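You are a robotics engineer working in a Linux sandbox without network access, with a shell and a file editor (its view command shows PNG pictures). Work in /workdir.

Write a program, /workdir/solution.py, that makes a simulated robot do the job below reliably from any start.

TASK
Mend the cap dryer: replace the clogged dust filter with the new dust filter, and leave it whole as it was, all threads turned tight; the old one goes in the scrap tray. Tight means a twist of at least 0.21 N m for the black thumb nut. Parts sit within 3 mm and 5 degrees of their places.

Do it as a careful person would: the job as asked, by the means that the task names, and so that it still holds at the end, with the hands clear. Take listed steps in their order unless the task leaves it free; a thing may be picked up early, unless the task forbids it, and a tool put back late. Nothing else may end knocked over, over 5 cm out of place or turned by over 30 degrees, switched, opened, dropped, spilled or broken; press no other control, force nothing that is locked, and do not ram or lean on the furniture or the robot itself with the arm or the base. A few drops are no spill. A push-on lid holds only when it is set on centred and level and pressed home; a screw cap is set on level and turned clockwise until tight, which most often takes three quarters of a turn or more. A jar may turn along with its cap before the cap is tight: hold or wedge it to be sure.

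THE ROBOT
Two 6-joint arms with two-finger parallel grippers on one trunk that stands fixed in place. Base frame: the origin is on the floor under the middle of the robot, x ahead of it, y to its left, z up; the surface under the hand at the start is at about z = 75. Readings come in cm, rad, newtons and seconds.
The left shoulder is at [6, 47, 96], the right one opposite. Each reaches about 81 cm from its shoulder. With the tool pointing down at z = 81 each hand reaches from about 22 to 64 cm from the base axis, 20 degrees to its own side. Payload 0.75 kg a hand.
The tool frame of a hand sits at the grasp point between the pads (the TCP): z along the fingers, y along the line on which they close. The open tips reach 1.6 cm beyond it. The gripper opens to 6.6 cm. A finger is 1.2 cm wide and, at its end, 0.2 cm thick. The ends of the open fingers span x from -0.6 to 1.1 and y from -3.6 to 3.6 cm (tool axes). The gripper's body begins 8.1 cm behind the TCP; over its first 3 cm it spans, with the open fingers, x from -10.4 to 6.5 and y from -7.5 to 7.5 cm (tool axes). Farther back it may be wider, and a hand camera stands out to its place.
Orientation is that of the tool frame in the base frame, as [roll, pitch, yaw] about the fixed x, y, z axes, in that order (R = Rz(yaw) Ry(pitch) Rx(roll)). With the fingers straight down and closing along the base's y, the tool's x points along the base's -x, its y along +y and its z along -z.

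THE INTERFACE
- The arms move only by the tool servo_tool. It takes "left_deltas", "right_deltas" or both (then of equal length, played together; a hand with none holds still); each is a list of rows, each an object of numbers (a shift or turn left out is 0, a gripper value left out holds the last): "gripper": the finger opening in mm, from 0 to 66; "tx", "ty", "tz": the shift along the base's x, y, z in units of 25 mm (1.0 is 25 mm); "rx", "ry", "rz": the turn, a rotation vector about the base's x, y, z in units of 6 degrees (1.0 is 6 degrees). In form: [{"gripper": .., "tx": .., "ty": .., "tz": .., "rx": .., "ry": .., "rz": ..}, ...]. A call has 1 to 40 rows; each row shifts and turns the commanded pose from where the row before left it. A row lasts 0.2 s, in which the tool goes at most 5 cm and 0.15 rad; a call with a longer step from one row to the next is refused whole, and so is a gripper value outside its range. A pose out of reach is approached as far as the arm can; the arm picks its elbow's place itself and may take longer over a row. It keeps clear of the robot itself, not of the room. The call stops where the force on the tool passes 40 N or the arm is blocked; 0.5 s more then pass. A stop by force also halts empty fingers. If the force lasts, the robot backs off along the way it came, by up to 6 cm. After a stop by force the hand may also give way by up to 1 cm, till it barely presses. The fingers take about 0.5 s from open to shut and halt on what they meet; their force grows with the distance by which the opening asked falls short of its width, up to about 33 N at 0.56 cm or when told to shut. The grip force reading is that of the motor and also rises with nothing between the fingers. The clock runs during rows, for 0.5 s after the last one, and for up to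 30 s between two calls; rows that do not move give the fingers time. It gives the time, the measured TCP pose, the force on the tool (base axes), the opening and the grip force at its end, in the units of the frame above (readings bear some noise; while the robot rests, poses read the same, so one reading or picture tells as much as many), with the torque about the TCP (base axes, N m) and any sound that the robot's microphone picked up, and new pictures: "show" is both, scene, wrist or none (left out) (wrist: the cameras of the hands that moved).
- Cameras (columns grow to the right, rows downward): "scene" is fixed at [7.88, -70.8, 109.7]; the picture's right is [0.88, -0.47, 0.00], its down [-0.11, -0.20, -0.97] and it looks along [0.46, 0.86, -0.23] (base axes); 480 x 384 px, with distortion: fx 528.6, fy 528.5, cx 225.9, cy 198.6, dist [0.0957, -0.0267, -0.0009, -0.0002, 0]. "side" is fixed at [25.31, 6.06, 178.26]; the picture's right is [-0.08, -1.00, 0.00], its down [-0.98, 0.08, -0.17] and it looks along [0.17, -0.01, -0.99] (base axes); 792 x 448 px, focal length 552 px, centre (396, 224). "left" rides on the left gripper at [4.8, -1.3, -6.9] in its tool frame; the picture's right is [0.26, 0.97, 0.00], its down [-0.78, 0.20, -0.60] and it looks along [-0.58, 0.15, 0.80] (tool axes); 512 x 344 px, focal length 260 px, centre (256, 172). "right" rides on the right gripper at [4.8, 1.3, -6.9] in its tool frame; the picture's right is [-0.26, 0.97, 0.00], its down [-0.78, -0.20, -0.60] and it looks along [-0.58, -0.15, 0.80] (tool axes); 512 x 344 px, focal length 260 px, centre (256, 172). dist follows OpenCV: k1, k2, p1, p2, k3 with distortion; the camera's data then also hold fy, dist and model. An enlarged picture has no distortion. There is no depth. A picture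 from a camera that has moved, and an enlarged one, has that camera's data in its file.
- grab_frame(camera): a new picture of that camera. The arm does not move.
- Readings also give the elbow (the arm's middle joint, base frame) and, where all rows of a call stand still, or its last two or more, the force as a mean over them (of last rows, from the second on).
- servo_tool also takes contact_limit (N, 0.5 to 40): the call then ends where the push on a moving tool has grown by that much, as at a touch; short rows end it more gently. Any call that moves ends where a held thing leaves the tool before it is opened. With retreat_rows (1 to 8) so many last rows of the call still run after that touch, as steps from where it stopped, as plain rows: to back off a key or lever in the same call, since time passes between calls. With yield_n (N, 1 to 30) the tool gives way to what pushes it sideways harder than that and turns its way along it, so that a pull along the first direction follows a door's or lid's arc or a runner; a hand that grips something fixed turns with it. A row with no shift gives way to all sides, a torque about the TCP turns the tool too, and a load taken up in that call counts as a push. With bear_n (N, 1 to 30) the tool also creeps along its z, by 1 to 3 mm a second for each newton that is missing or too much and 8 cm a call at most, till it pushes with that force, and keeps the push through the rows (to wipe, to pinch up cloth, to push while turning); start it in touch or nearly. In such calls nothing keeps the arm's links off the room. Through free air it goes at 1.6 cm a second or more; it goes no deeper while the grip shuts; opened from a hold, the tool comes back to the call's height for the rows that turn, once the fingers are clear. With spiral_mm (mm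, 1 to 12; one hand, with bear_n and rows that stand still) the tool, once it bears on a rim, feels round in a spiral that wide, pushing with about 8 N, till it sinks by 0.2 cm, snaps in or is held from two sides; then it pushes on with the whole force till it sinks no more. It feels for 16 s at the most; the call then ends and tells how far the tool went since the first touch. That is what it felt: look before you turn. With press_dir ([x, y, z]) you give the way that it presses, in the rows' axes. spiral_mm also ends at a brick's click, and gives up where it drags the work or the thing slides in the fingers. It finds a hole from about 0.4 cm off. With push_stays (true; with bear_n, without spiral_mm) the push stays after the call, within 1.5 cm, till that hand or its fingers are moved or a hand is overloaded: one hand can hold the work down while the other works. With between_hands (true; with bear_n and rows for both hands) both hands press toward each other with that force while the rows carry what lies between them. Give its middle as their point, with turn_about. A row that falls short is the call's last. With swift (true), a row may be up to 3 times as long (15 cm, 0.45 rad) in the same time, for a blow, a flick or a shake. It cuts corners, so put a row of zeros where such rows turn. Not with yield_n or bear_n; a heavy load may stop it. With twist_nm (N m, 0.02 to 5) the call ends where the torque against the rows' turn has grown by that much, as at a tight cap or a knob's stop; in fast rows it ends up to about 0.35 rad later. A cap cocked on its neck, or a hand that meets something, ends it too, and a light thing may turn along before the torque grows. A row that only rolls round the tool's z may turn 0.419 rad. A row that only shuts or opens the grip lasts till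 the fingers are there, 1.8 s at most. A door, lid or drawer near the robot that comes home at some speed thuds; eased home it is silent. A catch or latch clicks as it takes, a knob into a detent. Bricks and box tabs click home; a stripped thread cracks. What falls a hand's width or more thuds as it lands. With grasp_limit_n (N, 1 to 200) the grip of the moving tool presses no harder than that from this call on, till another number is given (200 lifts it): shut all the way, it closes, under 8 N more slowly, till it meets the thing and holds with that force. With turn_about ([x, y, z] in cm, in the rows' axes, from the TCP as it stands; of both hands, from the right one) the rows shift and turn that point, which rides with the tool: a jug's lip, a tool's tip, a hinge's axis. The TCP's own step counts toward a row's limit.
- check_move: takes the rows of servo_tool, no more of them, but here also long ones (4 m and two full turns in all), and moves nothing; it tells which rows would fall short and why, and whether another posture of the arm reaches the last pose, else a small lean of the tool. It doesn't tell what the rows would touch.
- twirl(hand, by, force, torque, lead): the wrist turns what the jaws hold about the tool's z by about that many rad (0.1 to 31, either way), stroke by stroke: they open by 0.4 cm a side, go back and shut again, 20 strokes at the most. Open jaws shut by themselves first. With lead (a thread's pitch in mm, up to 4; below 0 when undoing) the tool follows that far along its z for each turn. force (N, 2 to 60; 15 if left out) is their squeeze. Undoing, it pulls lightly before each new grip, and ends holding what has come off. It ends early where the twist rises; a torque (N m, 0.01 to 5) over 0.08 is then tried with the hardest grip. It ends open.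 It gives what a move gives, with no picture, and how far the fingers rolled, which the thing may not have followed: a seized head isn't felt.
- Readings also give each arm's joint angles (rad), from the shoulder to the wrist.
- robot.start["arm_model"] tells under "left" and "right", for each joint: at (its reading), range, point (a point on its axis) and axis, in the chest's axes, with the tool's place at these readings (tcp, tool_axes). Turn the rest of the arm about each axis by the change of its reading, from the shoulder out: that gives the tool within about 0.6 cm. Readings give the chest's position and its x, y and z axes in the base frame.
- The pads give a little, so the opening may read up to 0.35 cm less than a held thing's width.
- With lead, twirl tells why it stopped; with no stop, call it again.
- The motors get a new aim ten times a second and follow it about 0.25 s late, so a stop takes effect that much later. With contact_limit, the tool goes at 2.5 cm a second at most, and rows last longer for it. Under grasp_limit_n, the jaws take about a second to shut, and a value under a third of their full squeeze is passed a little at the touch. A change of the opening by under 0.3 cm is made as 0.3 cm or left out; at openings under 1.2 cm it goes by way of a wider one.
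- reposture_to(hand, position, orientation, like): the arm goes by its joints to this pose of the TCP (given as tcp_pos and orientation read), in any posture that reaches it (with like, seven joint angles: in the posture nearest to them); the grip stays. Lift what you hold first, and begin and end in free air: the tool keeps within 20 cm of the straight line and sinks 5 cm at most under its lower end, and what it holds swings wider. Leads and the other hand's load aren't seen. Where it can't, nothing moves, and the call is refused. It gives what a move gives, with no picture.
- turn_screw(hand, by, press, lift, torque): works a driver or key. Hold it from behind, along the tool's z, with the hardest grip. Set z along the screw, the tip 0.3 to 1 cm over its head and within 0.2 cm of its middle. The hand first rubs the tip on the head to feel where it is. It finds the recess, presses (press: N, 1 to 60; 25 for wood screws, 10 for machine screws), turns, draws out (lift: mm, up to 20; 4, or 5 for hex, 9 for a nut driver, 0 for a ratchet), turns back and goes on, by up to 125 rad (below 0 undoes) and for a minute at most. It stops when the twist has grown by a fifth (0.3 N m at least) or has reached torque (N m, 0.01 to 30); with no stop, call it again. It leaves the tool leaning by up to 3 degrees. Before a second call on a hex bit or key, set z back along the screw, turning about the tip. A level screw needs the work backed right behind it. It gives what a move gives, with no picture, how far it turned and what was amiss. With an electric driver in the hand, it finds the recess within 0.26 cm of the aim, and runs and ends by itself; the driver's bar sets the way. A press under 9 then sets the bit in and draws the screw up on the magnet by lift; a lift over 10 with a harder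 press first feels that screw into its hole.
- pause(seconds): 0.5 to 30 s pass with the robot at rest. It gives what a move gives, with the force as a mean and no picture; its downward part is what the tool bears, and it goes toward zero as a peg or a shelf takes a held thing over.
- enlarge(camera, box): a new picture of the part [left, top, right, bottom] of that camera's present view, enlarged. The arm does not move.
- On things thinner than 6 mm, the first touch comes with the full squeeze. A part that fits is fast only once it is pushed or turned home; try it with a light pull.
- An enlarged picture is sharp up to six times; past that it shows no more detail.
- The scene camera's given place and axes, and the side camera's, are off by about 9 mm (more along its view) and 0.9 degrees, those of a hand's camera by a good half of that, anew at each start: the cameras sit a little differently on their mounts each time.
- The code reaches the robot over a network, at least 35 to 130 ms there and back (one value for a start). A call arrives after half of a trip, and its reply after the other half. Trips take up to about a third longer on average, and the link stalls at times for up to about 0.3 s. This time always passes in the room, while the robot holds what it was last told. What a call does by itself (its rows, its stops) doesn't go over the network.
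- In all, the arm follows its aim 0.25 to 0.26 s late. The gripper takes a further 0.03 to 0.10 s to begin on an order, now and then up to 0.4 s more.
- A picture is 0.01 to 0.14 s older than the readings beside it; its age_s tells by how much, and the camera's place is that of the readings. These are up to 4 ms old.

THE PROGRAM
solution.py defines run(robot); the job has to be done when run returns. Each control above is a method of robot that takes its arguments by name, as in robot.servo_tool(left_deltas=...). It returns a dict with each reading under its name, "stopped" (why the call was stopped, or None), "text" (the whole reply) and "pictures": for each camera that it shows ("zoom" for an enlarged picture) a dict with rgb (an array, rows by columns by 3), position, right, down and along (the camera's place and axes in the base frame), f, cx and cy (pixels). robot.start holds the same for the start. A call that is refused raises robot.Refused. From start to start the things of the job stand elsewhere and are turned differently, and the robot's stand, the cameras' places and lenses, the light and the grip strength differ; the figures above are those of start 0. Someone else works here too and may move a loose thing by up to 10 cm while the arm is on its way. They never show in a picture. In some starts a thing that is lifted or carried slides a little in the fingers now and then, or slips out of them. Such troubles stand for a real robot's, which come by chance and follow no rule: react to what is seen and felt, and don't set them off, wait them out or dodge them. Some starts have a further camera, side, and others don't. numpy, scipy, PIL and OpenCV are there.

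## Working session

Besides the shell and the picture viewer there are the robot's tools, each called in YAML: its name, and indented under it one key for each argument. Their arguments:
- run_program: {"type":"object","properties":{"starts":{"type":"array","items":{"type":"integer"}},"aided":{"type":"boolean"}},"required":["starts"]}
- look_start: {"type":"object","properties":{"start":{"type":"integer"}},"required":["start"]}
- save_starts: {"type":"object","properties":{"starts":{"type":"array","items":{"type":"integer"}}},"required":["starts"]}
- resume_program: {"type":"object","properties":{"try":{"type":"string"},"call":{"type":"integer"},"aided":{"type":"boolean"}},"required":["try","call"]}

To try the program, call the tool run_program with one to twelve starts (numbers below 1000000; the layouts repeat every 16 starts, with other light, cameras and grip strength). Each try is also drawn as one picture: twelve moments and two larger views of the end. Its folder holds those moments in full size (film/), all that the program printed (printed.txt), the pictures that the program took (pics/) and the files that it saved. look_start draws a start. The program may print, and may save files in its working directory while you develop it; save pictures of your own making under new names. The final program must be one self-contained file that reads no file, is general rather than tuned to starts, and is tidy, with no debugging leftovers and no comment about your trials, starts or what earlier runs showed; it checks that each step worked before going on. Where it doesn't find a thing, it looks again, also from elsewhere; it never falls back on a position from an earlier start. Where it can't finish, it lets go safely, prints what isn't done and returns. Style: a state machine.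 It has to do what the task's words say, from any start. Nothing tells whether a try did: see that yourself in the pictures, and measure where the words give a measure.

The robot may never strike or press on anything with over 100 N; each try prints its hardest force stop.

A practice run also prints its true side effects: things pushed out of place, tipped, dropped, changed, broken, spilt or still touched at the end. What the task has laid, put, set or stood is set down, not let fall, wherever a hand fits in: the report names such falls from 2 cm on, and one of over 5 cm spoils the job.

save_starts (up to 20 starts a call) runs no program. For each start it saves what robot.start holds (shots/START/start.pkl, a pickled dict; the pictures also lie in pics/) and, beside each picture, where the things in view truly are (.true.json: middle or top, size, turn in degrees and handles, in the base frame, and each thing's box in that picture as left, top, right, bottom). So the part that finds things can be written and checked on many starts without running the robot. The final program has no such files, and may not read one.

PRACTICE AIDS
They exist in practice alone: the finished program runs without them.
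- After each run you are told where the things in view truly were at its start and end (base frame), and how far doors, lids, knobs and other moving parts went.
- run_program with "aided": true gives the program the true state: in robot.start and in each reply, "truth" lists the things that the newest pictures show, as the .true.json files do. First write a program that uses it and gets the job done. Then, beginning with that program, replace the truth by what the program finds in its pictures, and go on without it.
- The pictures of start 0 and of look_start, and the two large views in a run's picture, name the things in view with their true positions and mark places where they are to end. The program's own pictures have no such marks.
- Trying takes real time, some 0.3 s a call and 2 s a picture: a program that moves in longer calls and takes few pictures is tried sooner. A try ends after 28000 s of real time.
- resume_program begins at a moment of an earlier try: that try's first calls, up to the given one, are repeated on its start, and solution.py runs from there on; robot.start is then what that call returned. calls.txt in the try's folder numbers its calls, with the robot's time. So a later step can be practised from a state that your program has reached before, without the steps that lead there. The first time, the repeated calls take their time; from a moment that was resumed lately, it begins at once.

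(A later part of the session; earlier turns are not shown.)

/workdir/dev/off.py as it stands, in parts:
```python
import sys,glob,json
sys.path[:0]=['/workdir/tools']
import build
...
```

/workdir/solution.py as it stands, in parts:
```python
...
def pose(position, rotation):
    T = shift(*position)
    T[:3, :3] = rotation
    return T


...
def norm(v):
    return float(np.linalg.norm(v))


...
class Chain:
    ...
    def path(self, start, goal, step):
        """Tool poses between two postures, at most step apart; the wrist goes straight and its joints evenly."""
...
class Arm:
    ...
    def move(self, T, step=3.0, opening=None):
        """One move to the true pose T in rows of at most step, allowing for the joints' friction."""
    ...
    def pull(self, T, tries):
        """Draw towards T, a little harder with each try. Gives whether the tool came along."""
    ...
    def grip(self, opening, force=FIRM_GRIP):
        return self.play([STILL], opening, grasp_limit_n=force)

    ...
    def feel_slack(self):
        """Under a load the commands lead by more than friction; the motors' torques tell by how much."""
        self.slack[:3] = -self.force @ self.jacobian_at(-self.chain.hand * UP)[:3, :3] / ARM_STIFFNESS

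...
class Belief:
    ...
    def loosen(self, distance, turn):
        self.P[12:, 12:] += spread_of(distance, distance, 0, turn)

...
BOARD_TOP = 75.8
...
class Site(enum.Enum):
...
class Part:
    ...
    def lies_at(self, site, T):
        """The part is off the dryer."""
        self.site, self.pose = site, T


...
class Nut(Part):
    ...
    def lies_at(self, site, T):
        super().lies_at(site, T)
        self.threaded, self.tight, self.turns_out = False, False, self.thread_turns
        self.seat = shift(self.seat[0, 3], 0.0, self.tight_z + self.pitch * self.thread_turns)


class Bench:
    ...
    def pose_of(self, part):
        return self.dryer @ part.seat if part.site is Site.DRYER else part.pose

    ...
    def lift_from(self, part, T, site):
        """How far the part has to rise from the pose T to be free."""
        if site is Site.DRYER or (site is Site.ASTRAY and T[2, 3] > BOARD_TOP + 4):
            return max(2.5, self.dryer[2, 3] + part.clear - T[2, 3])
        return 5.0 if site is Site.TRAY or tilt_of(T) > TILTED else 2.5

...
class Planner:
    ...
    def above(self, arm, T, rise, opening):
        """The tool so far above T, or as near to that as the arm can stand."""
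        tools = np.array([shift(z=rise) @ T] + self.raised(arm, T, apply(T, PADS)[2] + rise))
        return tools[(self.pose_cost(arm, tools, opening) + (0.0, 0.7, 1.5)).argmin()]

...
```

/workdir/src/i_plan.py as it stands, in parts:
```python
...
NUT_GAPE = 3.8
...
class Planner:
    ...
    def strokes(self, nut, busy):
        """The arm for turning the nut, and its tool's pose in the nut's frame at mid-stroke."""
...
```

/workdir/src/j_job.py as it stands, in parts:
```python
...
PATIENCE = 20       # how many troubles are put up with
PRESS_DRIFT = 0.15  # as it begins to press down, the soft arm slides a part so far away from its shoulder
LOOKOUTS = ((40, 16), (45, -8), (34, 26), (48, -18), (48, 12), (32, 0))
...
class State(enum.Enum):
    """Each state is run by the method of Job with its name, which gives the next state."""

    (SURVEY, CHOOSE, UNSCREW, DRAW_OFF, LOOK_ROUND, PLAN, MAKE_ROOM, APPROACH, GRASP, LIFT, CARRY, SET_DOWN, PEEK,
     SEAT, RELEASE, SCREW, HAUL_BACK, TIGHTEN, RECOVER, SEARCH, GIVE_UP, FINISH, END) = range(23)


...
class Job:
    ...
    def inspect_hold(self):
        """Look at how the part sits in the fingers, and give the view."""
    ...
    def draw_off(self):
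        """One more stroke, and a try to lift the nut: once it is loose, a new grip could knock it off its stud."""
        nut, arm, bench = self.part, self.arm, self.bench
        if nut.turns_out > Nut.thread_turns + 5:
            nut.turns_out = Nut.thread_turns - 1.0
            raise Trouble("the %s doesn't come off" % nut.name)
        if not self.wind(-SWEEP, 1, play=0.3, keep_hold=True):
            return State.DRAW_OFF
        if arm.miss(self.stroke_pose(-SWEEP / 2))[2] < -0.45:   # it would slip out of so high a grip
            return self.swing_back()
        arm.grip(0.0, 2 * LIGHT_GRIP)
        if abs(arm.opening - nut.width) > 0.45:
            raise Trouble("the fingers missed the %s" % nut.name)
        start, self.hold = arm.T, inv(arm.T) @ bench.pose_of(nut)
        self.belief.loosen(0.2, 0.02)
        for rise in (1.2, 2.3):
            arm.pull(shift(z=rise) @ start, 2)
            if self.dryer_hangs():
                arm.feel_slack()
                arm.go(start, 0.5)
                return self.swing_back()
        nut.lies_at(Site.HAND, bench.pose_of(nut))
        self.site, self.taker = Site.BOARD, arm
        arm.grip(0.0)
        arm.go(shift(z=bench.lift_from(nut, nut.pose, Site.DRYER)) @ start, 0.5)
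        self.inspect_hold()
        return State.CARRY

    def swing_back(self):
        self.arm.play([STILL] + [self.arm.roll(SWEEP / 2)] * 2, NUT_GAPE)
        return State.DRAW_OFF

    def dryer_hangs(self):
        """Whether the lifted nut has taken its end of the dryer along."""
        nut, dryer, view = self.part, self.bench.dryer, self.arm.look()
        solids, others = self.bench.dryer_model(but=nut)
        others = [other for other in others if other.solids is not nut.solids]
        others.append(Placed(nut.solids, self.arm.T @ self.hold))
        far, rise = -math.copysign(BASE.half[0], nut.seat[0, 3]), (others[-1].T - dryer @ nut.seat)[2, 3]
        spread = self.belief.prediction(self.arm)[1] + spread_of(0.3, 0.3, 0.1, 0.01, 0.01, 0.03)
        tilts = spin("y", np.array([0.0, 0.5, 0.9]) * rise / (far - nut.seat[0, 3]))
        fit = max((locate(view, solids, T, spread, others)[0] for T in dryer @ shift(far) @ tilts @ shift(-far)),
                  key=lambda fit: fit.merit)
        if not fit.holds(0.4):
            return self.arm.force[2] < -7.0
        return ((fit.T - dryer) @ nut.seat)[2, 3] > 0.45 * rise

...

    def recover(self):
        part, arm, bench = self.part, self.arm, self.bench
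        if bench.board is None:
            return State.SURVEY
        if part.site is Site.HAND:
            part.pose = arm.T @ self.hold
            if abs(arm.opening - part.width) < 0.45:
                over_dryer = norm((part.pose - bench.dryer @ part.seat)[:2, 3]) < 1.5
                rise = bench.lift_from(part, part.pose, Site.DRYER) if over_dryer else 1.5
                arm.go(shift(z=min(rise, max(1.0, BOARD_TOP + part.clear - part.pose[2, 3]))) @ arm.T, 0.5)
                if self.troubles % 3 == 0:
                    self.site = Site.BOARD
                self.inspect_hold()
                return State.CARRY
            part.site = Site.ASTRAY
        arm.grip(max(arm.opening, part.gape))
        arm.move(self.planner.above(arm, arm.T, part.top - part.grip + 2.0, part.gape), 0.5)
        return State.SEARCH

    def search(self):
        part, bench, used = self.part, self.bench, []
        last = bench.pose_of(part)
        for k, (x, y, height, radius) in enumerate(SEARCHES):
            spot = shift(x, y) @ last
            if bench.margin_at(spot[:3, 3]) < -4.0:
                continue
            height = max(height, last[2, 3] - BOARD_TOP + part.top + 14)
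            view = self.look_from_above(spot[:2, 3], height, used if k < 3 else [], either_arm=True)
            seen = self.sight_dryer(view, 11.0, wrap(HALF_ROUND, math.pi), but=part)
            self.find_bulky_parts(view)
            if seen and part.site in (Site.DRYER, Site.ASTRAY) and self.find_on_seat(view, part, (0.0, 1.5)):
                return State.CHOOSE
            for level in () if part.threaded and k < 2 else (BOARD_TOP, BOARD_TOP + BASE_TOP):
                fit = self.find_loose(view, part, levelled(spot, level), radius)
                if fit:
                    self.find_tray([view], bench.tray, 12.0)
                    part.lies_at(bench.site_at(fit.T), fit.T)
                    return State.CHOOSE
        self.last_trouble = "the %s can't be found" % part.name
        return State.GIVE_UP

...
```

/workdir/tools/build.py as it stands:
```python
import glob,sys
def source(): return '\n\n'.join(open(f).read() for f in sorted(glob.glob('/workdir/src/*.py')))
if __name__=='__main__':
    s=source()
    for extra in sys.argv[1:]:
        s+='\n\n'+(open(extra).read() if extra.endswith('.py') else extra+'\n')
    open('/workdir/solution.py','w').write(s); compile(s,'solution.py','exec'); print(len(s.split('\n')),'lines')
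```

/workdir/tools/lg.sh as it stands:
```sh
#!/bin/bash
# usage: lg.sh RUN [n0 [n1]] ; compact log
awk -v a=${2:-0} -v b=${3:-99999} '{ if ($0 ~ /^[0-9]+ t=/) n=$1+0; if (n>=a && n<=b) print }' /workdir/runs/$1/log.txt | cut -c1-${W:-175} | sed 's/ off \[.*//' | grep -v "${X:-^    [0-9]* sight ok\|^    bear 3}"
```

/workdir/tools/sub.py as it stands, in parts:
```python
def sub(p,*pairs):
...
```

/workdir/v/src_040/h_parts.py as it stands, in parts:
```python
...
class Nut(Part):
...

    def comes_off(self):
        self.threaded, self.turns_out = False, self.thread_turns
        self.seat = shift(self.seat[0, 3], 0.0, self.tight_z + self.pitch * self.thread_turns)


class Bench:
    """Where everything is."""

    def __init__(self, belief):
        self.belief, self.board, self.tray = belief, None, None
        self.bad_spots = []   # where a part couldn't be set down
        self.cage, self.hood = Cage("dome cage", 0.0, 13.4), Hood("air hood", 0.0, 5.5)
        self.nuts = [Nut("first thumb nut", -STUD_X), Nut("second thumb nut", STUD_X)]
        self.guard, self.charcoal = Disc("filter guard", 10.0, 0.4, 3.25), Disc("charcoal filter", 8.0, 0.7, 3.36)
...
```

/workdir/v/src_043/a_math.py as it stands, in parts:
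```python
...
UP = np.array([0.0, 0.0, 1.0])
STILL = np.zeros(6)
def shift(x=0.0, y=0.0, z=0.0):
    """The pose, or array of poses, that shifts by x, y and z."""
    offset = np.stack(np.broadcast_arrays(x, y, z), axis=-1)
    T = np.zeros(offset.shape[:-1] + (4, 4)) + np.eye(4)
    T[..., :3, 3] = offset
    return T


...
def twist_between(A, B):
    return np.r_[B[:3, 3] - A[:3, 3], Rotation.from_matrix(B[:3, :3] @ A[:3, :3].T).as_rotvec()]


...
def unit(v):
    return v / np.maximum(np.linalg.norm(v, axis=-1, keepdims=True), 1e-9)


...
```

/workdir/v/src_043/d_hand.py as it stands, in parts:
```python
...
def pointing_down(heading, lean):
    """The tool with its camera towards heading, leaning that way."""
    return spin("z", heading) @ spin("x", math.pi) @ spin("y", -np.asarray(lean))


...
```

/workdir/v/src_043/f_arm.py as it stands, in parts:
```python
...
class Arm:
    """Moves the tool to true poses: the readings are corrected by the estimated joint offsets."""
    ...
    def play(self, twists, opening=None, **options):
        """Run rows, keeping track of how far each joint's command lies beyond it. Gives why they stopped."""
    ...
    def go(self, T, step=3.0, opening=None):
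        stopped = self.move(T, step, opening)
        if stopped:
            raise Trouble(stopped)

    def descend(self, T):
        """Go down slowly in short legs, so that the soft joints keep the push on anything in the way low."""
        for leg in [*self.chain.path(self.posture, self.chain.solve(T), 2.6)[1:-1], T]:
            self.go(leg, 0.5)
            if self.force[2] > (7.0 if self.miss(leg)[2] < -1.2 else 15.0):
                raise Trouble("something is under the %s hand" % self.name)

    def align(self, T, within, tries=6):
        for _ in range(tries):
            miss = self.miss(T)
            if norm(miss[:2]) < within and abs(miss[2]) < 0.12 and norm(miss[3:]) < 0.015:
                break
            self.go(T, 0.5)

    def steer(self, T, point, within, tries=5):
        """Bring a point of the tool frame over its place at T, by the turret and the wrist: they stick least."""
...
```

```bash
cd /workdir; cut -c1-190 runs/044_start139/log.txt | sed 's/ off \[.*//' | grep -v "bear 3\|inspect_hold"
```

```text
TRIAL 0 0.15
    872 sight ok 0.70/58 tool rel [-0.11  0.04  0.16] [ 0.1  0.1 -0.2] dryer [51.36 16.81 75.86] 67.9
    steer [-0.12  0.15 -0.34] [-0.  -0.3  0.2] -> [-0.02  0.06 -0.87] [-0.5 -1.   0.3] 5
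    pressed [ 0.28 -0.12 -0.81] [-0.3 -0.8 -0.1] part in dryer [ 8.15 -0.23  7.27] F [-0.5 -0.3  5.7] 4.4s
    ! call 882 stopped in row 8 (left hand): it sank and bears again, or is held from two sides; the commanded pose is now the measured one []
    bear 4.0 4 t: 1617.5
    pressed [-0.45  0.18 -0.59] [ 0.  -0.1  0.1] part in dryer [8.14 0.25 6.68] F [-0.1 -0.5  1.5] 6.0s
RESULT 0.15 ok
    885 sight ok 0.69/59 tool rel [ 0.2  -0.59 -0.05] [ 0.1  0.2 -2.5] dryer [51.07 16.7  75.85] 70.6
TRIAL 1 0.3
    890 sight ok 0.65/55 tool rel [ 0.01  0.01 -0.01] [0.  0.  0.1] dryer [51.06 16.69 75.85] 70.5
    steer [-0.14  0.06 -0.3 ] [ 0.1 -0.   0. ] -> [ 0.08 -0.05 -0.31] [-0.2 -0.5 -0. ] 5
    pressed [ 0.29 -0.07 -0.92] [-0.2 -0.8  0.2] part in dryer [8.29 0.06 6.59] F [-0.8  1.   5.8] 4.3s
RESULT 0.3 ok
    901 sight FAILED 0.26/23 tool rel [0. 0. 0.] [0. 0. 0.] dryer [51.06 16.69 75.85] 70.5
TRIAL 2 0.0
    ! call 903 stopped in row 3 (left hand): the force on the tool passed its limit at 40 N (the readings are from after the stop); the commanded pose is now the measured one []
RESULT 0.0 stopped in row 3 (left hand): the force on the tool passed its limit at 40 N (the readings are from after the stop); the commanded pose is now the measured one
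    906 sight FAILED 0.13/13 tool rel [0. 0. 0.] [0. 0. 0.] dryer [51.06 16.69 75.85] 70.5
TRIAL 3 0.15
    ! call 907 stopped in row 2 (left hand): the force on the tool passed its limit at 40 N (the readings are from after the stop); the commanded pose is now the measured one []
RESULT 0.15 stopped in row 2 (left hand): the force on the tool passed its limit at 40 N (the readings are from after the stop); the commanded pose is now the measured one
    910 sight FAILED 0.19/21 tool rel [0. 0. 0.] [0. 0. 0.] dryer [51.06 16.69 75.85] 70.5
TRIAL 4 0.3
    ! call 913 stopped in row 3 (left hand): the force on the tool passed its limit at 40 N (the readings are from after the stop); the commanded pose is now the measured one []
RESULT 0.3 stopped in row 3 (left hand): the force on the tool passed its limit at 40 N (the readings are from after the stop); the commanded pose is now the measured one
    916 sight FAILED 0.06/6 tool rel [0. 0. 0.] [0. 0. 0.] dryer [51.06 16.69 75.85] 70.5
TRIAL 5 0.0
    ! call 917 stopped in row 2 (left hand): the force on the tool passed its limit at 40 N (the readings are from after the stop); the commanded pose is now the measured one []
RESULT 0.0 stopped in row 2 (left hand): the force on the tool passed its limit at 40 N (the readings are from after the stop); the commanded pose is now the measured one
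    920 sight FAILED 0.14/16 tool rel [0. 0. 0.] [0. 0. 0.] dryer [51.06 16.69 75.85] 70.5
TRIAL 6 0.15
    ! call 923 stopped in row 1 (left hand): the force on the tool passed its limit at 40 N (the readings are from after the stop); the commanded pose is now the measured one []
RESULT 0.15 stopped in row 1 (left hand): the force on the tool passed its limit at 40 N (the readings are from after the stop); the commanded pose is now the measured one
    926 sight FAILED 0.14/15 tool rel [0. 0. 0.] [0. 0. 0.] dryer [51.06 16.69 75.85] 70.5
TRIAL 7 0.3
    ! call 927 stopped in row 2 (left hand): the force on the tool passed its limit at 40 N (the readings are from after the stop); the commanded pose is now the measured one []
RESULT 0.3 stopped in row 2 (left hand): the force on the tool passed its limit at 40 N (the readings are from after the stop); the commanded pose is now the measured one
    930 sight FAILED 0.18/16 tool rel [0. 0. 0.] [0. 0. 0.] dryer [51.06 16.69 75.85] 70.5
TRIAL 8 0.0
    ! call 933 stopped in row 2 (left hand): the force on the tool passed its limit at 40 N (the readings are from after the stop); the commanded pose is now the measured one []
RESULT 0.0 stopped in row 2 (left hand): the force on the tool passed its limit at 40 N (the readings are from after the stop); the commanded pose is now the measured one
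    936 sight FAILED 0.13/14 tool rel [0. 0. 0.] [0. 0. 0.] dryer [51.06 16.69 75.85] 70.5
TRIAL 9 0.15
    ! call 939 stopped in row 4 (left hand): the force on the tool passed its limit at 40 N (the readings are from after the stop); the commanded pose is now the measured one []
RESULT 0.15 stopped in row 4 (left hand): the force on the tool passed its limit at 40 N (the readings are from after the stop); the commanded pose is now the measured one
    942 sight FAILED 0.06/7 tool rel [0. 0. 0.] [0. 0. 0.] dryer [51.06 16.69 75.85] 70.5
TRIAL 10 0.3
    ! call 944 stopped in row 3 (left hand): the force on the tool passed its limit at 40 N (the readings are from after the stop); the commanded pose is now the measured one []
RESULT 0.3 stopped in row 3 (left hand): the force on the tool passed its limit at 40 N (the readings are from after the stop); the commanded pose is now the measured one
    947 sight FAILED 0.16/16 tool rel [0. 0. 0.] [0. 0. 0.] dryer [51.06 16.69 75.85] 70.5
TRIAL 11 0.0
    ! call 950 stopped in row 3 (left hand): the force on the tool passed its limit at 40 N (the readings are from after the stop); the commanded pose is now the measured one []
RESULT 0.0 stopped in row 3 (left hand): the force on the tool passed its limit at 40 N (the readings are from after the stop); the commanded pose is now the measured one
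    953 sight FAILED 0.11/11 tool rel [0. 0. 0.] [0. 0. 0.] dryer [51.06 16.69 75.85] 70.5
TRIAL 12 0.15
    ! call 956 stopped in row 3 (left hand): the force on the tool passed its limit at 40 N (the readings are from after the stop); the commanded pose is now the measured one []
RESULT 0.15 stopped in row 3 (left hand): the force on the tool passed its limit at 40 N (the readings are from after the stop); the commanded pose is now the measured one
    959 sight FAILED 0.11/11 tool rel [0. 0. 0.] [0. 0. 0.] dryer [51.06 16.69 75.85] 70.5
TRIAL 13 0.3
    ! call 962 stopped in row 3 (left hand): the force on the tool passed its limit at 40 N (the readings are from after the stop); the commanded pose is now the measured one []
RESULT 0.3 stopped in row 3 (left hand): the force on the tool passed its limit at 40 N (the readings are from after the stop); the commanded pose is now the measured one
    965 sight FAILED 0.11/11 tool rel [0. 0. 0.] [0. 0. 0.] dryer [51.06 16.69 75.85] 70.5
TRIAL 14 0.0
    971 sight FAILED 0.19/17 tool rel [0. 0. 0.] [0. 0. 0.] dryer [51.06 16.69 75.85] 70.5
    steer [ 0.31  0.72 -0.94] [0.5 0.4 0.7] -> [ 0.21  0.41 -0.42] [0.3 0.9 0.2] 5
    pressed [ 0.22  0.41 -0.91] [-0.1 -0.3  0.6] part in dryer [ 8.2  -0.03  6.71] F [-3.9 -1.7 -0.6] 6.6s
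RESULT 0.0 ok
    984 sight ok 0.67/57 tool rel [ 0.28 -0.63 -0.06] [-0.6 -0.1 -0.7] dryer [50.8  16.64 75.87] 71.3
```

```bash
cd /workdir && cat > dev/x_drift.py <<'EOF'
def run(robot):
    np.set_printoptions(precision=2, suppress=True)
    arm = Arm(robot, 'left')
    for x, y, lean in ((36, 22, 0.0), (38, 6, 0.0), (46, 8, 0.17), (52, 12, 0.3)):
        away = unit((np.array([x, y, 0]) - arm.chain.shoulder) * (1, 1, 0)); tan = np.cross(UP, away)
        T = shift(x, y, 104) @ pointing_down(math.atan2(-away[1], -away[0]), lean)
        for rows in (1, 1, 2, 3, 5):
            try:
                arm.go(shift(z=2.5) @ T); arm.descend(shift(z=0.7) @ T); arm.align(shift(z=0.4) @ T, 0.2, 2); arm.steer(T, np.zeros(3), 0.06)
            except Trouble as t: print(t); break
            A, q = arm.T, arm.q
            arm.play([STILL] * rows, bear_n=3.0, press_dir=[0, 0, -1]); arm.slack = np.zeros(6)
            d = twist_between(A, arm.T)
            print(x, y, 'rows', rows, 'rad %.2f tan %.2f z %.2f' % (d[:3] @ away, d[:3] @ tan, d[2]), 'pitch %.2f' % np.degrees(d[3:] @ tan), 'dq', (arm.q - q) * 1000)
EOF
python3 tools/build.py dev/x_drift.py
```

```text
2197 lines
```

run_program:
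  starts: [139]

```text
start 139: the program ran to its end; ended at 133 s after 132 calls; force stops 0; side effects: none; picture: runs/045_start139/film.png
truly, at the start (base frame, cm): dryer base middle [52.2, 16.4, 81.5], turned -113.0 degrees; dust filter middle [37.3, 21.3, 77.0], turned -90.0 degrees; air hood middle [52.2, 16.4, 88.0], turned -113.0 degrees; dome cage middle [52.2, 16.4, 93.1], turned -113.0 degrees; black thumb nut middle [55.4, 23.9, 82.5], turned -113.0 degrees; black thumb nut middle [49.0, 8.9, 82.5], turned -113.0 degrees; dryer scrap top [54.7, -15.7, 76.2], turned -159.0 degrees; cap dryer board middle [47.2, 1.3, 75.4], turned -90.0 degrees; scrap tray middle [54.7, -15.7, 77.0], turned -159.0 degrees; box lid middle [61.3, 50.8, 85.0], turned -88.0 degrees; baseball cap middle [64.4, 50.4, 82.4], its own corners [[51.5, 58.4, 78.8], [51.5, 44.1, 77.7], [72.3, 43.0, 81.0], [72.0, 56.6, 83.2]], 71% lying open; baseball cap middle [62.2, 51.4, 79.9], its own corners [[47.3, 58.0, 76.5], [48.3, 43.0, 76.3], [69.3, 43.8, 76.5], [75.0, 60.7, 81.2]], 68% lying open; baseball cap middle [61.9, 51.4, 79.6], its own corners [[48.3, 58.6, 75.6], [48.9, 43.2, 75.6], [69.7, 45.3, 76.4], [69.8, 58.8, 76.6]], 70% lying open
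truly, at the end (base frame, cm): dryer base middle [52.2, 16.4, 81.5], turned -113.0 degrees; dust filter middle [37.3, 21.3, 77.0], turned -90.0 degrees; air hood middle [52.2, 16.4, 88.0], turned -113.0 degrees; dome cage middle [52.2, 16.4, 93.1], turned -113.0 degrees; black thumb nut middle [55.4, 23.9, 82.5], turned -113.0 degrees; black thumb nut middle [49.0, 8.9, 82.5], turned -113.0 degrees; dryer scrap top [54.7, -15.7, 76.2], turned -159.0 degrees; cap dryer board middle [47.2, 1.3, 75.4], turned -90.0 degrees; cap dryer leaflet middle [79.7, 5.5, 88.3], turned -93.0 degrees; scrap tray middle [54.7, -15.7, 77.0], turned -159.0 degrees; box lid middle [61.3, 50.8, 85.0], turned -88.0 degrees; baseball cap middle [64.4, 50.4, 82.4], its own corners [[51.5, 58.4, 78.8], [51.5, 44.1, 77.7], [72.3, 43.0, 81.0], [72.0, 56.6, 83.2]], 71% lying open
36 22 rows 1 rad -0.01 tan 0.00 z -0.01 pitch 0.11 dq [-0.03  0.89 -0.82 -0.    1.93 -0.03]
36 22 rows 1 rad 0.03 tan -0.02 z -0.13 pitch -0.23 dq [ 0.62 -1.43  6.2   0.   -8.77 -0.37]
36 22 rows 2 rad 0.11 tan -0.05 z -0.06 pitch -0.29 dq [ 1.35  0.38  1.53 -0.01 -6.9   1.36]
36 22 rows 3 rad 0.18 tan 0.01 z -0.16 pitch -0.46 dq [ -0.14   0.81   4.31  -0.01 -13.13  -1.09]
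36 22 rows 5 rad -0.08 tan -0.00 z -0.69 pitch 0.23 dq [ -0.09   1.1   21.58   0.18 -18.68  -0.11]
38 6 rows 1 rad 0.01 tan 0.01 z -0.12 pitch 0.17 dq [-0.15  2.36 -0.1  -0.01  0.74 -1.15]
38 6 rows 1 rad 0.04 tan 0.01 z -0.44 pitch 0.29 dq [ 0.28  1.48 12.54 -1.03 -9.02  0.01]
38 6 rows 2 rad 0.10 tan -0.02 z -0.28 pitch 0.00 dq [ 0.69  1.69  6.66 -1.04 -8.34  0.42]
38 6 rows 3 rad -0.06 tan -0.03 z -0.57 pitch 0.06 dq [  0.55 -15.1   46.98  -0.   -30.88   0.54]
38 6 rows 5 rad -0.10 tan 0.00 z -1.01 pitch -0.06 dq [ -0.04 -26.65  82.44   0.01 -56.79   0.  ]
46 8 rows 1 rad 0.06 tan -0.00 z -0.28 pitch 0.19 dq [ 0.01  3.21  3.62  0.   -3.46  0.02]
46 8 rows 1 rad 0.01 tan -0.01 z 0.01 pitch 0.00 dq [-0.25  0.9  -2.    1.05  1.1  -0.11]
46 8 rows 2 rad -0.04 tan -0.01 z -0.49 pitch 0.03 dq [  0.26 -13.53  41.41  -0.04 -27.43   0.3 ]
46 8 rows 3 rad -0.02 tan 0.01 z -0.75 pitch 0.16 dq [ -0.27 -14.02  51.28   0.05 -34.42  -0.24]
46 8 rows 5 rad 0.13 tan -0.02 z -1.95 pitch 0.92 dq [  0.3   -5.56  75.59  -0.06 -54.02   0.37]
52 12 rows 1 rad 0.15 tan 0.00 z -0.23 pitch -0.06 dq [-0.14  4.82 -0.47  0.34 -5.35 -1.1 ]
52 12 rows 1 rad -0.02 tan -0.02 z -0.17 pitch -0.00 dq [ 0.35 -4.22 13.32 -0.11 -9.1   0.36]
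52 12 rows 2 rad 0.09 tan 0.01 z -0.60 pitch 0.11 dq [  0.06   0.41  19.33  -0.6  -17.74   1.95]
52 12 rows 3 rad 0.14 tan -0.00 z -1.39 pitch 0.69 dq [  0.1    4.32  37.52  -0.04 -29.85   0.13]
52 12 rows 5 rad 0.02 tan 0.00 z -1.33 pitch 0.17 dq [ -0.19 -10.5   63.03   0.37 -49.53  -1.27]
```

```bash
cd /workdir && cat > /tmp/e2.py <<'EOF'
import sys; sys.path.insert(0,'/workdir/tools')
from sub import sub
sub('src/j_job.py',
 (('        start, self.hold = arm.T, inv(arm.T) @ bench.pose_of(nut)','        nut.lies_at(Site.HAND'),'''        start, self.hold = arm.T, inv(arm.T) @ bench.pose_of(nut)
        if not self.comes_off():
            return self.swing_back()
'''),
 ('''    def dryer_hangs(self):''','''    def comes_off(self):
        """Lift the held nut a little. If it is caught on its stud, lower it again."""
        arm, start = self.arm, self.arm.T
        self.belief.loosen(0.2, 0.02)
        for rise in (1.2, 2.3):
            arm.pull(shift(z=rise) @ start, 2)
            if self.dryer_hangs():
                arm.feel_slack()
                arm.go(start, 0.5)
                return False
        return True

    def dryer_hangs(self):'''),
 (('    def recover(self):','    def search(self):'),'''    def recover(self):
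        part, arm = self.part, self.arm
        if self.bench.board is None:
            return State.SURVEY
        if part.site is Site.HAND:
            part.pose = arm.T @ self.hold
            if abs(arm.opening - part.width) < 0.45:
                return State.BACK_OFF
            part.site = Site.ASTRAY
        arm.grip(max(arm.opening, part.gape))
        arm.move(self.planner.above(arm, arm.T, part.top - part.grip + 2.0, part.gape), 0.5)
        return State.SEARCH

    def back_off(self):
        """Raise the held part for another try. Now and then it is put on the board first, to be gripped anew."""
        part, arm, bench, start = self.part, self.arm, self.bench, self.arm.T
        off = (part.pose - bench.dryer @ part.seat)[:3, 3]
        if isinstance(part, Nut) and norm(off[:2]) < 1.5 and off[2] < 1.0 and not self.comes_off():
            self.site = Site.DRYER
            return State.RELEASE
        rise = bench.lift_from(part, part.pose, Site.DRYER) if norm(off[:2]) < 1.5 else 1.5
        arm.go(shift(z=min(rise, max(1.0, BOARD_TOP + part.clear - part.pose[2, 3]))) @ start, 0.5)
        if self.troubles % 3 == 0:
            self.site = Site.BOARD
        self.inspect_hold()
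        return State.CARRY

'''),
 ('RECOVER, SEARCH, GIVE_UP, FINISH, END) = range(23)','RECOVER, BACK_OFF, SEARCH, GIVE_UP, FINISH, END) = range(24)'),
 ('PRESS_DRIFT = 0.15  # as it begins to press down, the soft arm slides a part so far away from its shoulder','PRESS_DRIFT = 0.15  # as it begins to press, the soft arm slides a part twice so far away from its shoulder'))
EOF
python3 /tmp/e2.py; python3 tools/build.py && awk 'length>120{print FILENAME": "FNR": "length}' src/*.py; python3 -m pyflakes solution.py 2>&1 | head; python3 tools/build.py dev/harness.py "STOP=lambda j: j.troubles>12"; nproc
```

```text
2196 lines
src/b_solids.py: 1: 124
src/e_chain.py: 53: 121
src/g_belief.py: 1: 126
src/j_job.py: 512: 123
python3.13: No module named pyflakes
2363 lines
2
```

```bash
cd /workdir && sed -n 1p src/b_solids.py; sed -n 53p src/e_chain.py; sed -n 1p src/g_belief.py; sed -n 508,516p src/j_job.py; cat src/a_math.py | head -40
```

```text
# ---------------------------------------------------------------- solids: their outlines, what they hide, how near they are
        spare = np.stack([room[..., 1], room[..., 2], 2 * room[..., 4], room[..., 5] - 0.1, q[..., 2] - self.crook - 0.1,
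# ---------------------------------------------------------------- what is believed of the dryer's place and the arms' offsets

    def wind(self, sweep, count=4, force=LIGHT_GRIP, play=0.4, keep_hold=False):
        """Give the nut some strokes, clockwise if sweep is positive. Gives whether they all ran."""
        nut, tool = self.part, self.centre_on_nut(-sweep / 2, play)
        stopped = self.arm.strokes(shift(z=self.droop - 0.25 * keep_hold) @ tool, count, sweep, NUT_GAPE, force, keep_hold)
        nut.wound, self.stops = True, self.stops + 1 if stopped else 0
        if self.stops > 2:
            raise Trouble(stopped)
        if stopped:
"""Mend the cap dryer: strip it, scrap the clogged dust filter, fit the new one and build it up again.

Lengths are in cm and angles in rad. Everything is found by fitting models of the parts to the edges in the
hand cameras' pictures; the same pictures correct the arms' joint readings. The job runs as a state machine.
"""
import enum
import math

import cv2
import numpy as np
from numpy.linalg import inv
from scipy.spatial.transform import Rotation


class Trouble(Exception):
    """A step can't go on as it is."""


# ---------------------------------------------------------------- poses

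UP = np.array([0.0, 0.0, 1.0])
STILL = np.zeros(6)


def shift(x=0.0, y=0.0, z=0.0):
    """The pose, or array of poses, that shifts by x, y and z."""
    offset = np.stack(np.broadcast_arrays(x, y, z), axis=-1)
    T = np.zeros(offset.shape[:-1] + (4, 4)) + np.eye(4)
    T[..., :3, 3] = offset
    return T


def spin(axis, angle):
    """The pose, or array of poses, that turns about the axis "x", "y" or "z"."""
    k = "xyz".index(axis)
    i, j = (k + 1) % 3, (k + 2) % 3
    T = np.zeros(np.shape(angle) + (4, 4)) + np.eye(4)
    T[..., i, i] = T[..., j, j] = np.cos(angle)
    T[..., j, i], T[..., i, j] = np.sin(angle), -np.sin(angle)
    return T
```

```bash
cd /workdir && sed -n 50,56p src/e_chain.py; cat > /tmp/e3.py <<'EOF'
import sys; sys.path.insert(0,'/workdir/tools')
from sub import sub
sub('src/b_solids.py',('solids: their outlines, what they hide, how near they are','solids: their outlines and their distances'))
sub('src/g_belief.py',("what is believed of the dryer's place and the arms' offsets","the dryer's place and the arms' offsets"))
sub('src/e_chain.py',("""room[..., 5] - 0.1, q[..., 2] - self.crook - 0.1,
                          ""","""room[..., 5] - 0.1,
                          q[..., 2] - self.crook - 0.1, """))
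sub('src/j_job.py',("""        stopped = self.arm.strokes(shift(z=self.droop - 0.25 * keep_hold) @ tool, count, sweep, NUT_GAPE, force, keep_hold)
""","""        aim = shift(z=self.droop - 0.25 * keep_hold) @ tool
        stopped = self.arm.strokes(aim, count, sweep, NUT_GAPE, force, keep_hold)
"""))
EOF
python3 /tmp/e3.py; sed -n 50,56p src/e_chain.py; awk 'length>120{print FILENAME": "FNR": "length}' src/*.py; python3 tools/build.py dev/harness.py "STOP=lambda j: j.troubles>12"; rm -rf v/src_046; cp -r src v/src_046
```

```text
    def strain(self, q):
        """How awkward a posture is: 0 for an easy one, infinite near a joint's end or a singularity."""
        room = np.minimum(q - self.limits[:, 0], self.limits[:, 1] - q)
        spare = np.stack([room[..., 1], room[..., 2], 2 * room[..., 4], room[..., 5] - 0.1, q[..., 2] - self.crook - 0.1,
                          q[..., 4] - 0.2, 1.5 - np.abs(q[..., 3])], axis=-1)
        return np.where((spare > 0.1).all(axis=-1), (8 * np.maximum(0.55 - spare, 0) ** 2).sum(axis=-1), np.inf)

    def strain(self, q):
        """How awkward a posture is: 0 for an easy one, infinite near a joint's end or a singularity."""
        room = np.minimum(q - self.limits[:, 0], self.limits[:, 1] - q)
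        spare = np.stack([room[..., 1], room[..., 2], 2 * room[..., 4], room[..., 5] - 0.1,
                          q[..., 2] - self.crook - 0.1, q[..., 4] - 0.2, 1.5 - np.abs(q[..., 3])], axis=-1)
        return np.where((spare > 0.1).all(axis=-1), (8 * np.maximum(0.55 - spare, 0) ** 2).sum(axis=-1), np.inf)

2364 lines
```

run_program:
  starts: [150,155,157,146,154,144]

```text
start 150: the program ran to its end; ended at 132 s after 60 calls; force stops 0; side effects: none; picture: runs/046_start150/film.png
truly, at the start (base frame, cm): dryer base middle [49.4, 9.4, 81.5], turned -95.0 degrees; dust filter middle [42.6, 28.6, 77.0], turned 171.0 degrees; air hood middle [49.4, 9.4, 88.0], turned -95.0 degrees; dome cage middle [49.4, 9.4, 93.1], turned -95.0 degrees; black thumb nut middle [50.0, 17.5, 82.5], turned -95.0 degrees; black thumb nut middle [48.7, 1.2, 82.5], turned -95.0 degrees; dryer scrap top [50.9, -20.0, 76.2], turned -91.0 degrees; scrap tray middle [50.9, -20.0, 77.0], turned -91.0 degrees; cap dryer board middle [41.4, 4.7, 75.4], turned -91.0 degrees; cap brush middle [50.9, -42.8, 76.6], turned -62.0 degrees
truly, at the end (base frame, cm): dryer base middle [49.4, 9.4, 81.5], turned -95.0 degrees; dust filter middle [42.6, 28.6, 77.0], turned 171.0 degrees; air hood middle [49.4, 9.4, 88.0], turned -95.0 degrees; dome cage middle [49.4, 9.4, 93.1], turned -95.0 degrees; black thumb nut middle [50.0, 17.5, 82.5], turned -95.0 degrees; black thumb nut middle [48.7, 1.2, 82.5], turned -95.0 degrees; dryer scrap top [50.9, -20.0, 76.2], turned -91.0 degrees; box lid middle [56.3, 50.8, 85.0], turned -88.0 degrees; baseball cap middle [59.4, 50.4, 82.4], its own corners [[46.5, 58.4, 78.8], [46.5, 44.1, 77.7], [67.3, 43.0, 81.0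], [67.0, 56.6, 83.2]], 71% lying open; cap brush middle [50.9, -42.8, 76.6], turned -62.0 degrees; baseball cap middle [57.2, 51.4, 79.9], its own corners [[42.3, 58.0, 76.5], [43.3, 43.0, 76.3], [64.3, 43.8, 76.5], [70.0, 60.7, 81.2]], 68% lying open; storage box middle [56.3, 50.8, 80.0], turned -88.0 degrees
truly, parts that move: lint roller roll turns from 0 (shut) to 360 (open) degrees: 0 at the start, 0 to 0 on the way, 0 at the end
57 t=113 real=102 GIVE_UP dome cage !!!!!! the dryer, the new filter or the tray can't be found
57 t=113 real=102 GIVE_UP dome cage !!!!!! the dryer, the new filter or the tray can't be found
Stopped, because the dryer, the new filter or the tray can't be found. Not done: dome cage to the board; first thumb nut to the board; second thumb nut to the board; air hood to the board; filter guard to the board; charcoal filter to the board; clogged dust filter to the tray; new dust filter to th

start 155: the program ran to its end; ended at 2676 s after 1450 calls; force stops 0; side effects: none; picture: runs/046_start155/film.png
truly, at the start (base frame, cm): dryer base middle [52.2, 16.4, 81.5], turned -113.0 degrees; dust filter middle [37.3, 21.3, 77.0], turned -90.0 degrees; air hood middle [52.2, 16.4, 88.0], turned -113.0 degrees; dome cage middle [52.2, 16.4, 93.1], turned -113.0 degrees; black thumb nut middle [55.4, 23.9, 82.5], turned -113.0 degrees; black thumb nut middle [49.0, 8.9, 82.5], turned -113.0 degrees; dryer scrap top [54.7, -15.7, 76.2], turned -159.0 degrees; cap dryer board middle [47.2, 1.3, 75.4], turned -90.0 degrees; scrap tray middle [54.7, -15.7, 77.0], turned -159.0 degrees; box lid middle [61.3, 50.8, 85.0], turned -88.0 degrees
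truly, at the end (base frame, cm): dryer base middle [51.5, 17.0, 81.5], turned -111.0 degrees; dust filter middle [51.5, 17.1, 82.5], turned -22.0 degrees; air hood middle [51.4, 16.9, 88.0], turned -110.0 degrees; dome cage middle [51.4, 16.9, 93.1], turned -111.0 degrees; black thumb nut middle [54.4, 24.7, 82.5], turned -120.0 degrees; black thumb nut middle [48.5, 9.4, 82.5], turned -170.0 degrees; clogged dust filter middle [54.8, -15.4, 77.4], turned -129.0 degrees; dryer scrap top [55.2, -15.9, 76.2], turned -160.0 degrees; box lid middle [61.3, 50.8, 85.0], turned -88.0 degrees; baseball cap middle [64.4, 50.4, 82.4], its own corners [[51.5, 58.4, 78.8], [51.5, 44.1, 77.7], [72.3, 43.0, 81.0], [72.0, 56.6, 83.2]], 71% lying open
truly, parts that move: lint roller roll turns from 0 (shut) to 360 (open) degrees: 0 at the start, 0 to 0 on the way, 0 at the end
988 t=1897 real=1874 RECOVER second thumb nut !!!!!! the second thumb nut doesn't show on its stud
    wrench () 0.05755325825464212
    wrench () 0.06642657797658377
    wrench () 0.08684599855120205
    wrench () 0.3866798035143122
    wrench () 0.39464156413988194
    wrench () 0.039671633088364563
    wrench () 0.15690443665133094
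    wrench () 0.41223811530492505
    wrench () 0.39779299386249123
1449 t=2668 real=2531 FINISH  
The new dust filter is in, the dryer is whole with both nuts tight, and the old filter is in the tray.

start 157: the program ran to its end; ended at 2031 s after 970 calls; force stops 0; side effects: none; picture: runs/046_start157/film.png
truly, at the start (base frame, cm): dryer base middle [42.2, 27.9, 81.5], turned -61.0 degrees; dust filter middle [27.1, 30.6, 77.0], turned -89.0 degrees; air hood middle [42.2, 27.9, 88.0], turned -61.0 degrees; dome cage middle [42.2, 27.9, 93.1], turned -61.0 degrees; black thumb nut middle [38.2, 35.0, 82.5], turned -61.0 degrees; black thumb nut middle [46.2, 20.7, 82.5], turned -61.0 degrees; dryer scrap top [45.0, -6.3, 76.2], turned -20.0 degrees; cap dryer board middle [37.4, 10.7, 75.4], turned -89.0 degrees; scrap tray middle [45.0, -6.3, 77.0], turned -20.0 degrees; box lid middle [51.3, 60.8, 85.0], turned -88.0 degrees; baseball cap middle [54.4, 60.4, 82.4], its own corners [[41.5, 68.4, 78.8], [41.5, 54.1, 77.7], [62.3, 53.0, 81.0], [62.0, 66.6, 83.2]], 71% lying open; baseball cap middle [52.2, 61.4, 79.9], its own corners [[37.3, 68.0, 76.5], [38.3, 53.0, 76.3], [59.3, 53.8, 76.5], [65.0, 70.7, 81.2]], 68% lying open; baseball cap middle [51.9, 61.4, 79.6], its own corners [[38.3, 68.6, 75.6], [38.9, 53.2, 75.6], [59.7, 55.3, 76.4], [59.8, 68.9, 76.6]], 70% lying open; storage box middle [51.3, 60.8, 80.0], turned -88.0 degrees
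truly, at the end (base frame, cm): dryer base middle [41.2, 29.0, 81.5], turned -59.0 degrees; dust filter middle [41.2, 29.0, 82.5], turned 27.0 degrees; air hood middle [41.1, 29.0, 88.0], turned -59.0 degrees; dome cage middle [41.0, 29.0, 93.1], turned -59.0 degrees; black thumb nut middle [37.0, 36.0, 82.5], turned -28.0 degrees; black thumb nut middle [45.4, 22.0, 82.5], turned -82.0 degrees; clogged dust filter middle [45.3, -6.0, 77.4], turned 103.0 degrees; dryer scrap top [45.1, -6.3, 76.2], turned -20.0 degrees; box lid middle [51.3, 60.8, 85.0], turned -88.0 degrees; lint roller roll middle [47.2, -50.7, 77.6], turned to 0.0 degrees (shut 0.0, open 360.0); cap brush middle [45.9, -32.8, 76.6], turned -62.0 degrees; lint roller middle [46.5, -55.8, 77.6], turned 82.0 degrees; baseball cap middle [54.4, 60.4, 82.4], its own corners [[41.5, 68.4, 78.8], [41.5, 54.1, 77.7], [62.3, 53.0, 81.0], [62.0, 66.6, 83.2]], 71% lying open; baseball cap middle [52.2, 61.4, 79.9], its own corners [[37.3, 68.0, 76.5], [38.3, 53.0, 76.3], [59.3, 53.8, 76.5], [65.0, 70.7, 81.2]], 68% lying open; baseball cap middle [51.9, 61.4, 79.6], its own corners [[38.3, 68.6, 75.6], [38.9, 53.2, 75.6], [59.7, 55.3, 76.4], [59.8, 68.9, 76.6]], 70% lying open; storage box middle [51.3, 60.8, 80.0], turned -88.0 degrees
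truly, parts that move: lint roller roll turns from 0 (shut) to 360 (open) degrees: 0 at the start, 0 to 0 on the way, 0 at the end
    wrench () 0.18867712802860345
    wrench () 0.42655897790775577
    wrench () 0.3961558160223626
    wrench () 0.3606944807572078
    wrench () 0.3693896225264689
969 t=2023 real=1932 FINISH  
The new dust filter is in, the dryer is whole with both nuts tight, and the old filter is in the tray.

start 146: the program ran to its end; ended at 2266 s after 1100 calls; force stops 0; side effects: none; picture: runs/046_start146/film.png
truly, at the start (base frame, cm): dryer base middle [48.3, 7.7, 81.5], turned -88.0 degrees; dust filter middle [34.9, 30.7, 77.0], turned 142.0 degrees; air hood middle [48.3, 7.7, 88.0], turned -88.0 degrees; dome cage middle [48.3, 7.7, 93.1], turned -88.0 degrees; black thumb nut middle [48.0, 15.9, 82.5], turned -88.0 degrees; black thumb nut middle [48.6, -0.5, 82.5], turned -88.0 degrees; dryer scrap top [51.2, -14.7, 76.2], turned -91.0 degrees; cap dryer board middle [41.5, 9.9, 75.4], turned -91.0 degrees; scrap tray middle [51.2, -14.7, 77.0], turned -91.0 degrees
truly, at the end (base frame, cm): dryer base middle [47.1, 8.4, 81.5], turned -100.0 degrees; dust filter middle [47.1, 8.4, 82.5], turned -140.0 degrees; air hood middle [47.2, 8.4, 88.0], turned -101.0 degrees; dome cage middle [33.1, 25.2, 79.7], turned 75.0 degrees; black thumb nut middle [50.6, 16.0, 82.6], turned -96.0 degrees; black thumb nut middle [35.4, -8.1, 76.5], turned -48.0 degrees; clogged dust filter middle [51.7, -14.8, 77.4], turned -150.0 degrees; dryer scrap top [51.3, -14.1, 76.2], turned -91.0 degrees; lint roller roll middle [52.2, -50.7, 77.6], turned to 0.0 degrees (shut 0.0, open 360.0); cap brush middle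 [50.9, -32.8, 76.6], turned -62.0 degrees; lint roller middle [51.5, -55.8, 77.6], turned 82.0 degrees; box lid middle [56.3, 60.8, 85.0], turned -88.0 degrees
truly, parts that move: lint roller roll turns from 0 (shut) to 360 (open) degrees: 0 at the start, 0 to 0 on the way, 0 at the end; spray bottle trigger turns from 0 (shut) to 20 (open) degrees: -0 at the start, -0 to -0 on the way, -0 at the end
760 t=1439 real=1616 RECOVER filter guard !!!!!! the filter guard isn't where it was
903 t=1664 real=1778 RECOVER second thumb nut !!!!!! the second thumb nut doesn't show on its seat
1033 t=2009 real=2132 RECOVER second thumb nut !!!!!! no arm can move the second thumb nut
1051 t=2062 real=2178 RECOVER second thumb nut !!!!!! the second thumb nut isn't where it was
1062 t=2104 real=2219 RECOVER second thumb nut !!!!!! no arm can move the second thumb nut
1097 t=2250 real=2367 GIVE_UP second thumb nut !!!!!! the second thumb nut can't be found
1097 t=2250 real=2367 GIVE_UP second thumb nut !!!!!! the second thumb nut can't be found
Stopped, because the second thumb nut can't be found. Not done: second thumb nut to the dryer; first thumb nut to the dryer; dome cage to the dryer.

start 154: the program ran to its end; ended at 2144 s after 1127 calls; force stops 0; side effects: none; picture: runs/046_start154/film.png
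truly, at the start (base frame, cm): dryer base middle [43.3, 1.7, 81.5], turned -44.0 degrees; dust filter middle [37.1, 26.8, 77.0], turned -113.0 degrees; air hood middle [43.3, 1.7, 88.0], turned -44.0 degrees; dome cage middle [43.3, 1.7, 93.1], turned -44.0 degrees; black thumb nut middle [37.3, 7.4, 82.5], turned -44.0 degrees; black thumb nut middle [49.2, -3.9, 82.5], turned -44.0 degrees; dryer scrap top [54.2, -18.9, 76.2], turned -91.0 degrees; cap dryer board middle [44.5, 5.7, 75.4], turned -91.0 degrees; scrap tray middle [54.2, -18.9, 77.0], turned -91.0 degrees; cap brush middle [55.9, -37.8, 76.6], turned -62.0 degrees
truly, at the end (base frame, cm): dryer base middle [42.6, 0.9, 81.5], turned -50.0 degrees; dust filter middle [42.6, 1.0, 82.5], turned 20.0 degrees; air hood middle [42.6, 0.9, 88.0], turned -50.0 degrees; dome cage middle [42.6, 0.8, 93.1], turned -49.0 degrees; black thumb nut middle [37.3, 7.2, 82.5], turned 92.0 degrees; black thumb nut middle [47.9, -5.3, 82.5], turned -110.0 degrees; clogged dust filter middle [54.6, -19.4, 77.4], turned -137.0 degrees; dryer scrap top [54.8, -18.7, 76.2], turned -90.0 degrees; box lid middle [61.3, 55.8, 85.0], turned -88.0 degrees
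truly, parts that move: lint roller roll turns from 0 (shut) to 360 (open) degrees: 0 at the start, 0 to 0 on the way, 0 at the end
182 t=390 real=463 RECOVER first thumb nut !!!!!! stopped in row 1 (right hand): the held thing left the tool; the commanded pose is now the measured one
    wrench () 0.27542073472805917
    wrench () 0.3121263542564042
    wrench () 0.3506484740857061
    wrench () 0.3308299469074263
    wrench () 0.42287166277270316
1126 t=2134 real=2158 FINISH  
The new dust filter is in, the dryer is whole with both nuts tight, and the old filter is in the tray.

start 144: the program ran to its end; ended at 2410 s after 1268 calls; force stops 0; side effects: none; picture: runs/046_start144/film.png
truly, at the start (base frame, cm): dryer base middle [44.8, 5.8, 81.5], turned -51.0 degrees; dust filter middle [35.2, 32.6, 77.0], turned 12.0 degrees; air hood middle [44.8, 5.8, 88.0], turned -51.0 degrees; dome cage middle [44.8, 5.8, 93.1], turned -51.0 degrees; black thumb nut middle [39.6, 12.2, 82.5], turned -51.0 degrees; black thumb nut middle [50.0, -0.5, 82.5], turned -51.0 degrees; dryer scrap top [55.1, -19.8, 76.2], turned -90.0 degrees; scrap tray middle [55.1, -19.8, 77.0], turned -90.0 degrees; cap dryer board middle [45.0, 4.7, 75.4], turned -90.0 degrees; cap brush middle [55.9, -37.8, 76.6], turned -62.0 degrees
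truly, at the end (base frame, cm): dryer base middle [45.6, 4.6, 81.5], turned -56.0 degrees; dust filter middle [45.6, 4.7, 82.5], turned 138.0 degrees; air hood middle [45.4, 4.7, 88.0], turned -56.0 degrees; dome cage middle [45.5, 4.7, 93.1], turned -56.0 degrees; black thumb nut middle [41.0, 11.4, 82.5], turned -49.0 degrees; black thumb nut middle [50.2, -2.2, 82.5], turned -96.0 degrees; clogged dust filter middle [55.5, -19.5, 77.4], turned -167.0 degrees; dryer scrap top [55.5, -19.4, 76.2], turned -90.0 degrees; box lid middle [61.3, 55.8, 85.0], turned -88.0 degrees
truly, parts that move: lint roller roll turns from 0 (shut) to 360 (open) degrees: 0 at the start, 0 to 0 on the way, 0 at the end
187 t=402 real=493 RECOVER first thumb nut !!!!!! row 1 steps farther than a row can; nothing moved
    wrench () 0.15752437110401565
    wrench () 0.5496762301328642
    wrench () 0.3720582701435319
    wrench () 0.3216845384477439
    wrench () 0.4124724238983314
1201 t=2298 real=2267 RECOVER dome cage !!!!!! stopped in row 6 (left hand): the held thing left the tool; the commanded pose is now the measured one
1266 t=2401 real=2365 FINISH  
The new dust filter is in, the dryer is whole with both nuts tight, and the old filter is in the tray.
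```

```bash
cd /workdir; X=zzz W=190 tools/lg.sh 046_start150; ls runs/046_start150/o*.jpg | tr '\n' ' '
```

```text
0 t=0 real=0 SURVEY dome cage 
    mount 0.98 [ 0.63  0.41 -0.44] [-0.1 -0.1  0.3]
    mount 0.97 [-0.37 -0.06  0.31] [-0.1  0.3  0.4]
    47 find_dryer 0.71/278 [-0.63  0.13 -0.47] [ 1.1  2.  -5.3] at [48.53  9.43 75.33] tilt 1.1 1.2s
    47 find_dryer 0.24/96 [ 0.12 -0.23  0.16] [-0.  -0.1  0.4] at [45.68  9.79 75.96] tilt 8.9 1.0s
    47 find_dryer 0.69/269 [-1.02 -2.31 -0.51] [-5.5  2.9  4.6] at [48.51  9.51 75.29] tilt 1.3 1.0s
    47 sight ok 0.71/277 tool rel [0.05 0.59 0.38] [-1.2  0.1 -0. ] dryer [49.17  9.2  75.78] 84.5
    47 sight ok 0.71/277 tool rel [ 0.    0.01 -0.  ] [-0.  0.  0.] dryer [49.19  9.21 75.78] 84.6
    50 sight ok 0.67/276 tool rel [ 0.    0.01 -0.08] [ 0.3 -0.   0. ] dryer [49.22  9.34 75.77] 85.5
    54 sight ok 0.67/284 tool rel [-0.36 -0.09 -0.24] [-2.3  1.3 -0.9] dryer [49.33  9.58 75.83] 85.8
    57 sight ok 1.00/29 tool rel [0.13 0.01 0.13] [ 0.  -0.5 -0. ] dryer [49.31  9.55 75.83] 85.6
    57 find_loose 0.94/32 [ 1.19 23.57  0.  ] [ 0.3  0.1 -0. ] at [42.79 28.57 75.8 ] tilt 0.3 1.0s
    57 find_loose 0.31/27 [ 27.26 -17.19   0.04] [ 0. -0.  0.] at [ 68.86 -12.19  75.84] tilt 0.0 1.3s
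    57 find_loose 0.69/11 [ 0.54 24.36 -0.06] [-0.   0.1  0. ] at [42.14 29.36 75.74] tilt 0.1 1.3s
    57 find_loose 0.65/22 [ 0.78 23.92  0.04] [-0.  -0.1  0. ] at [42.38 28.92 75.84] tilt 0.1 1.2s
57 t=113 real=102 GIVE_UP dome cage !!!!!! the dryer, the new filter or the tray can't be found
Stopped, because the dryer, the new filter or the tray can't be found. Not done: dome cage to the board; first thumb nut to the board; second thumb nut to the board; air hood to the board; f
runs/046_start150/o0012.jpg runs/046_start150/o0015.jpg runs/046_start150/o0025.jpg runs/046_start150/o0029.jpg runs/046_start150/o0033.jpg runs/046_start150/o0036.jpg runs/046_start150/o0040.jpg runs/046_start150/o0043.jpg runs/046_start150/o0047.jpg runs/046_start150/o0050.jpg runs/046_start150/o0054.jpg runs/046_start150/o0057.jpg 
```

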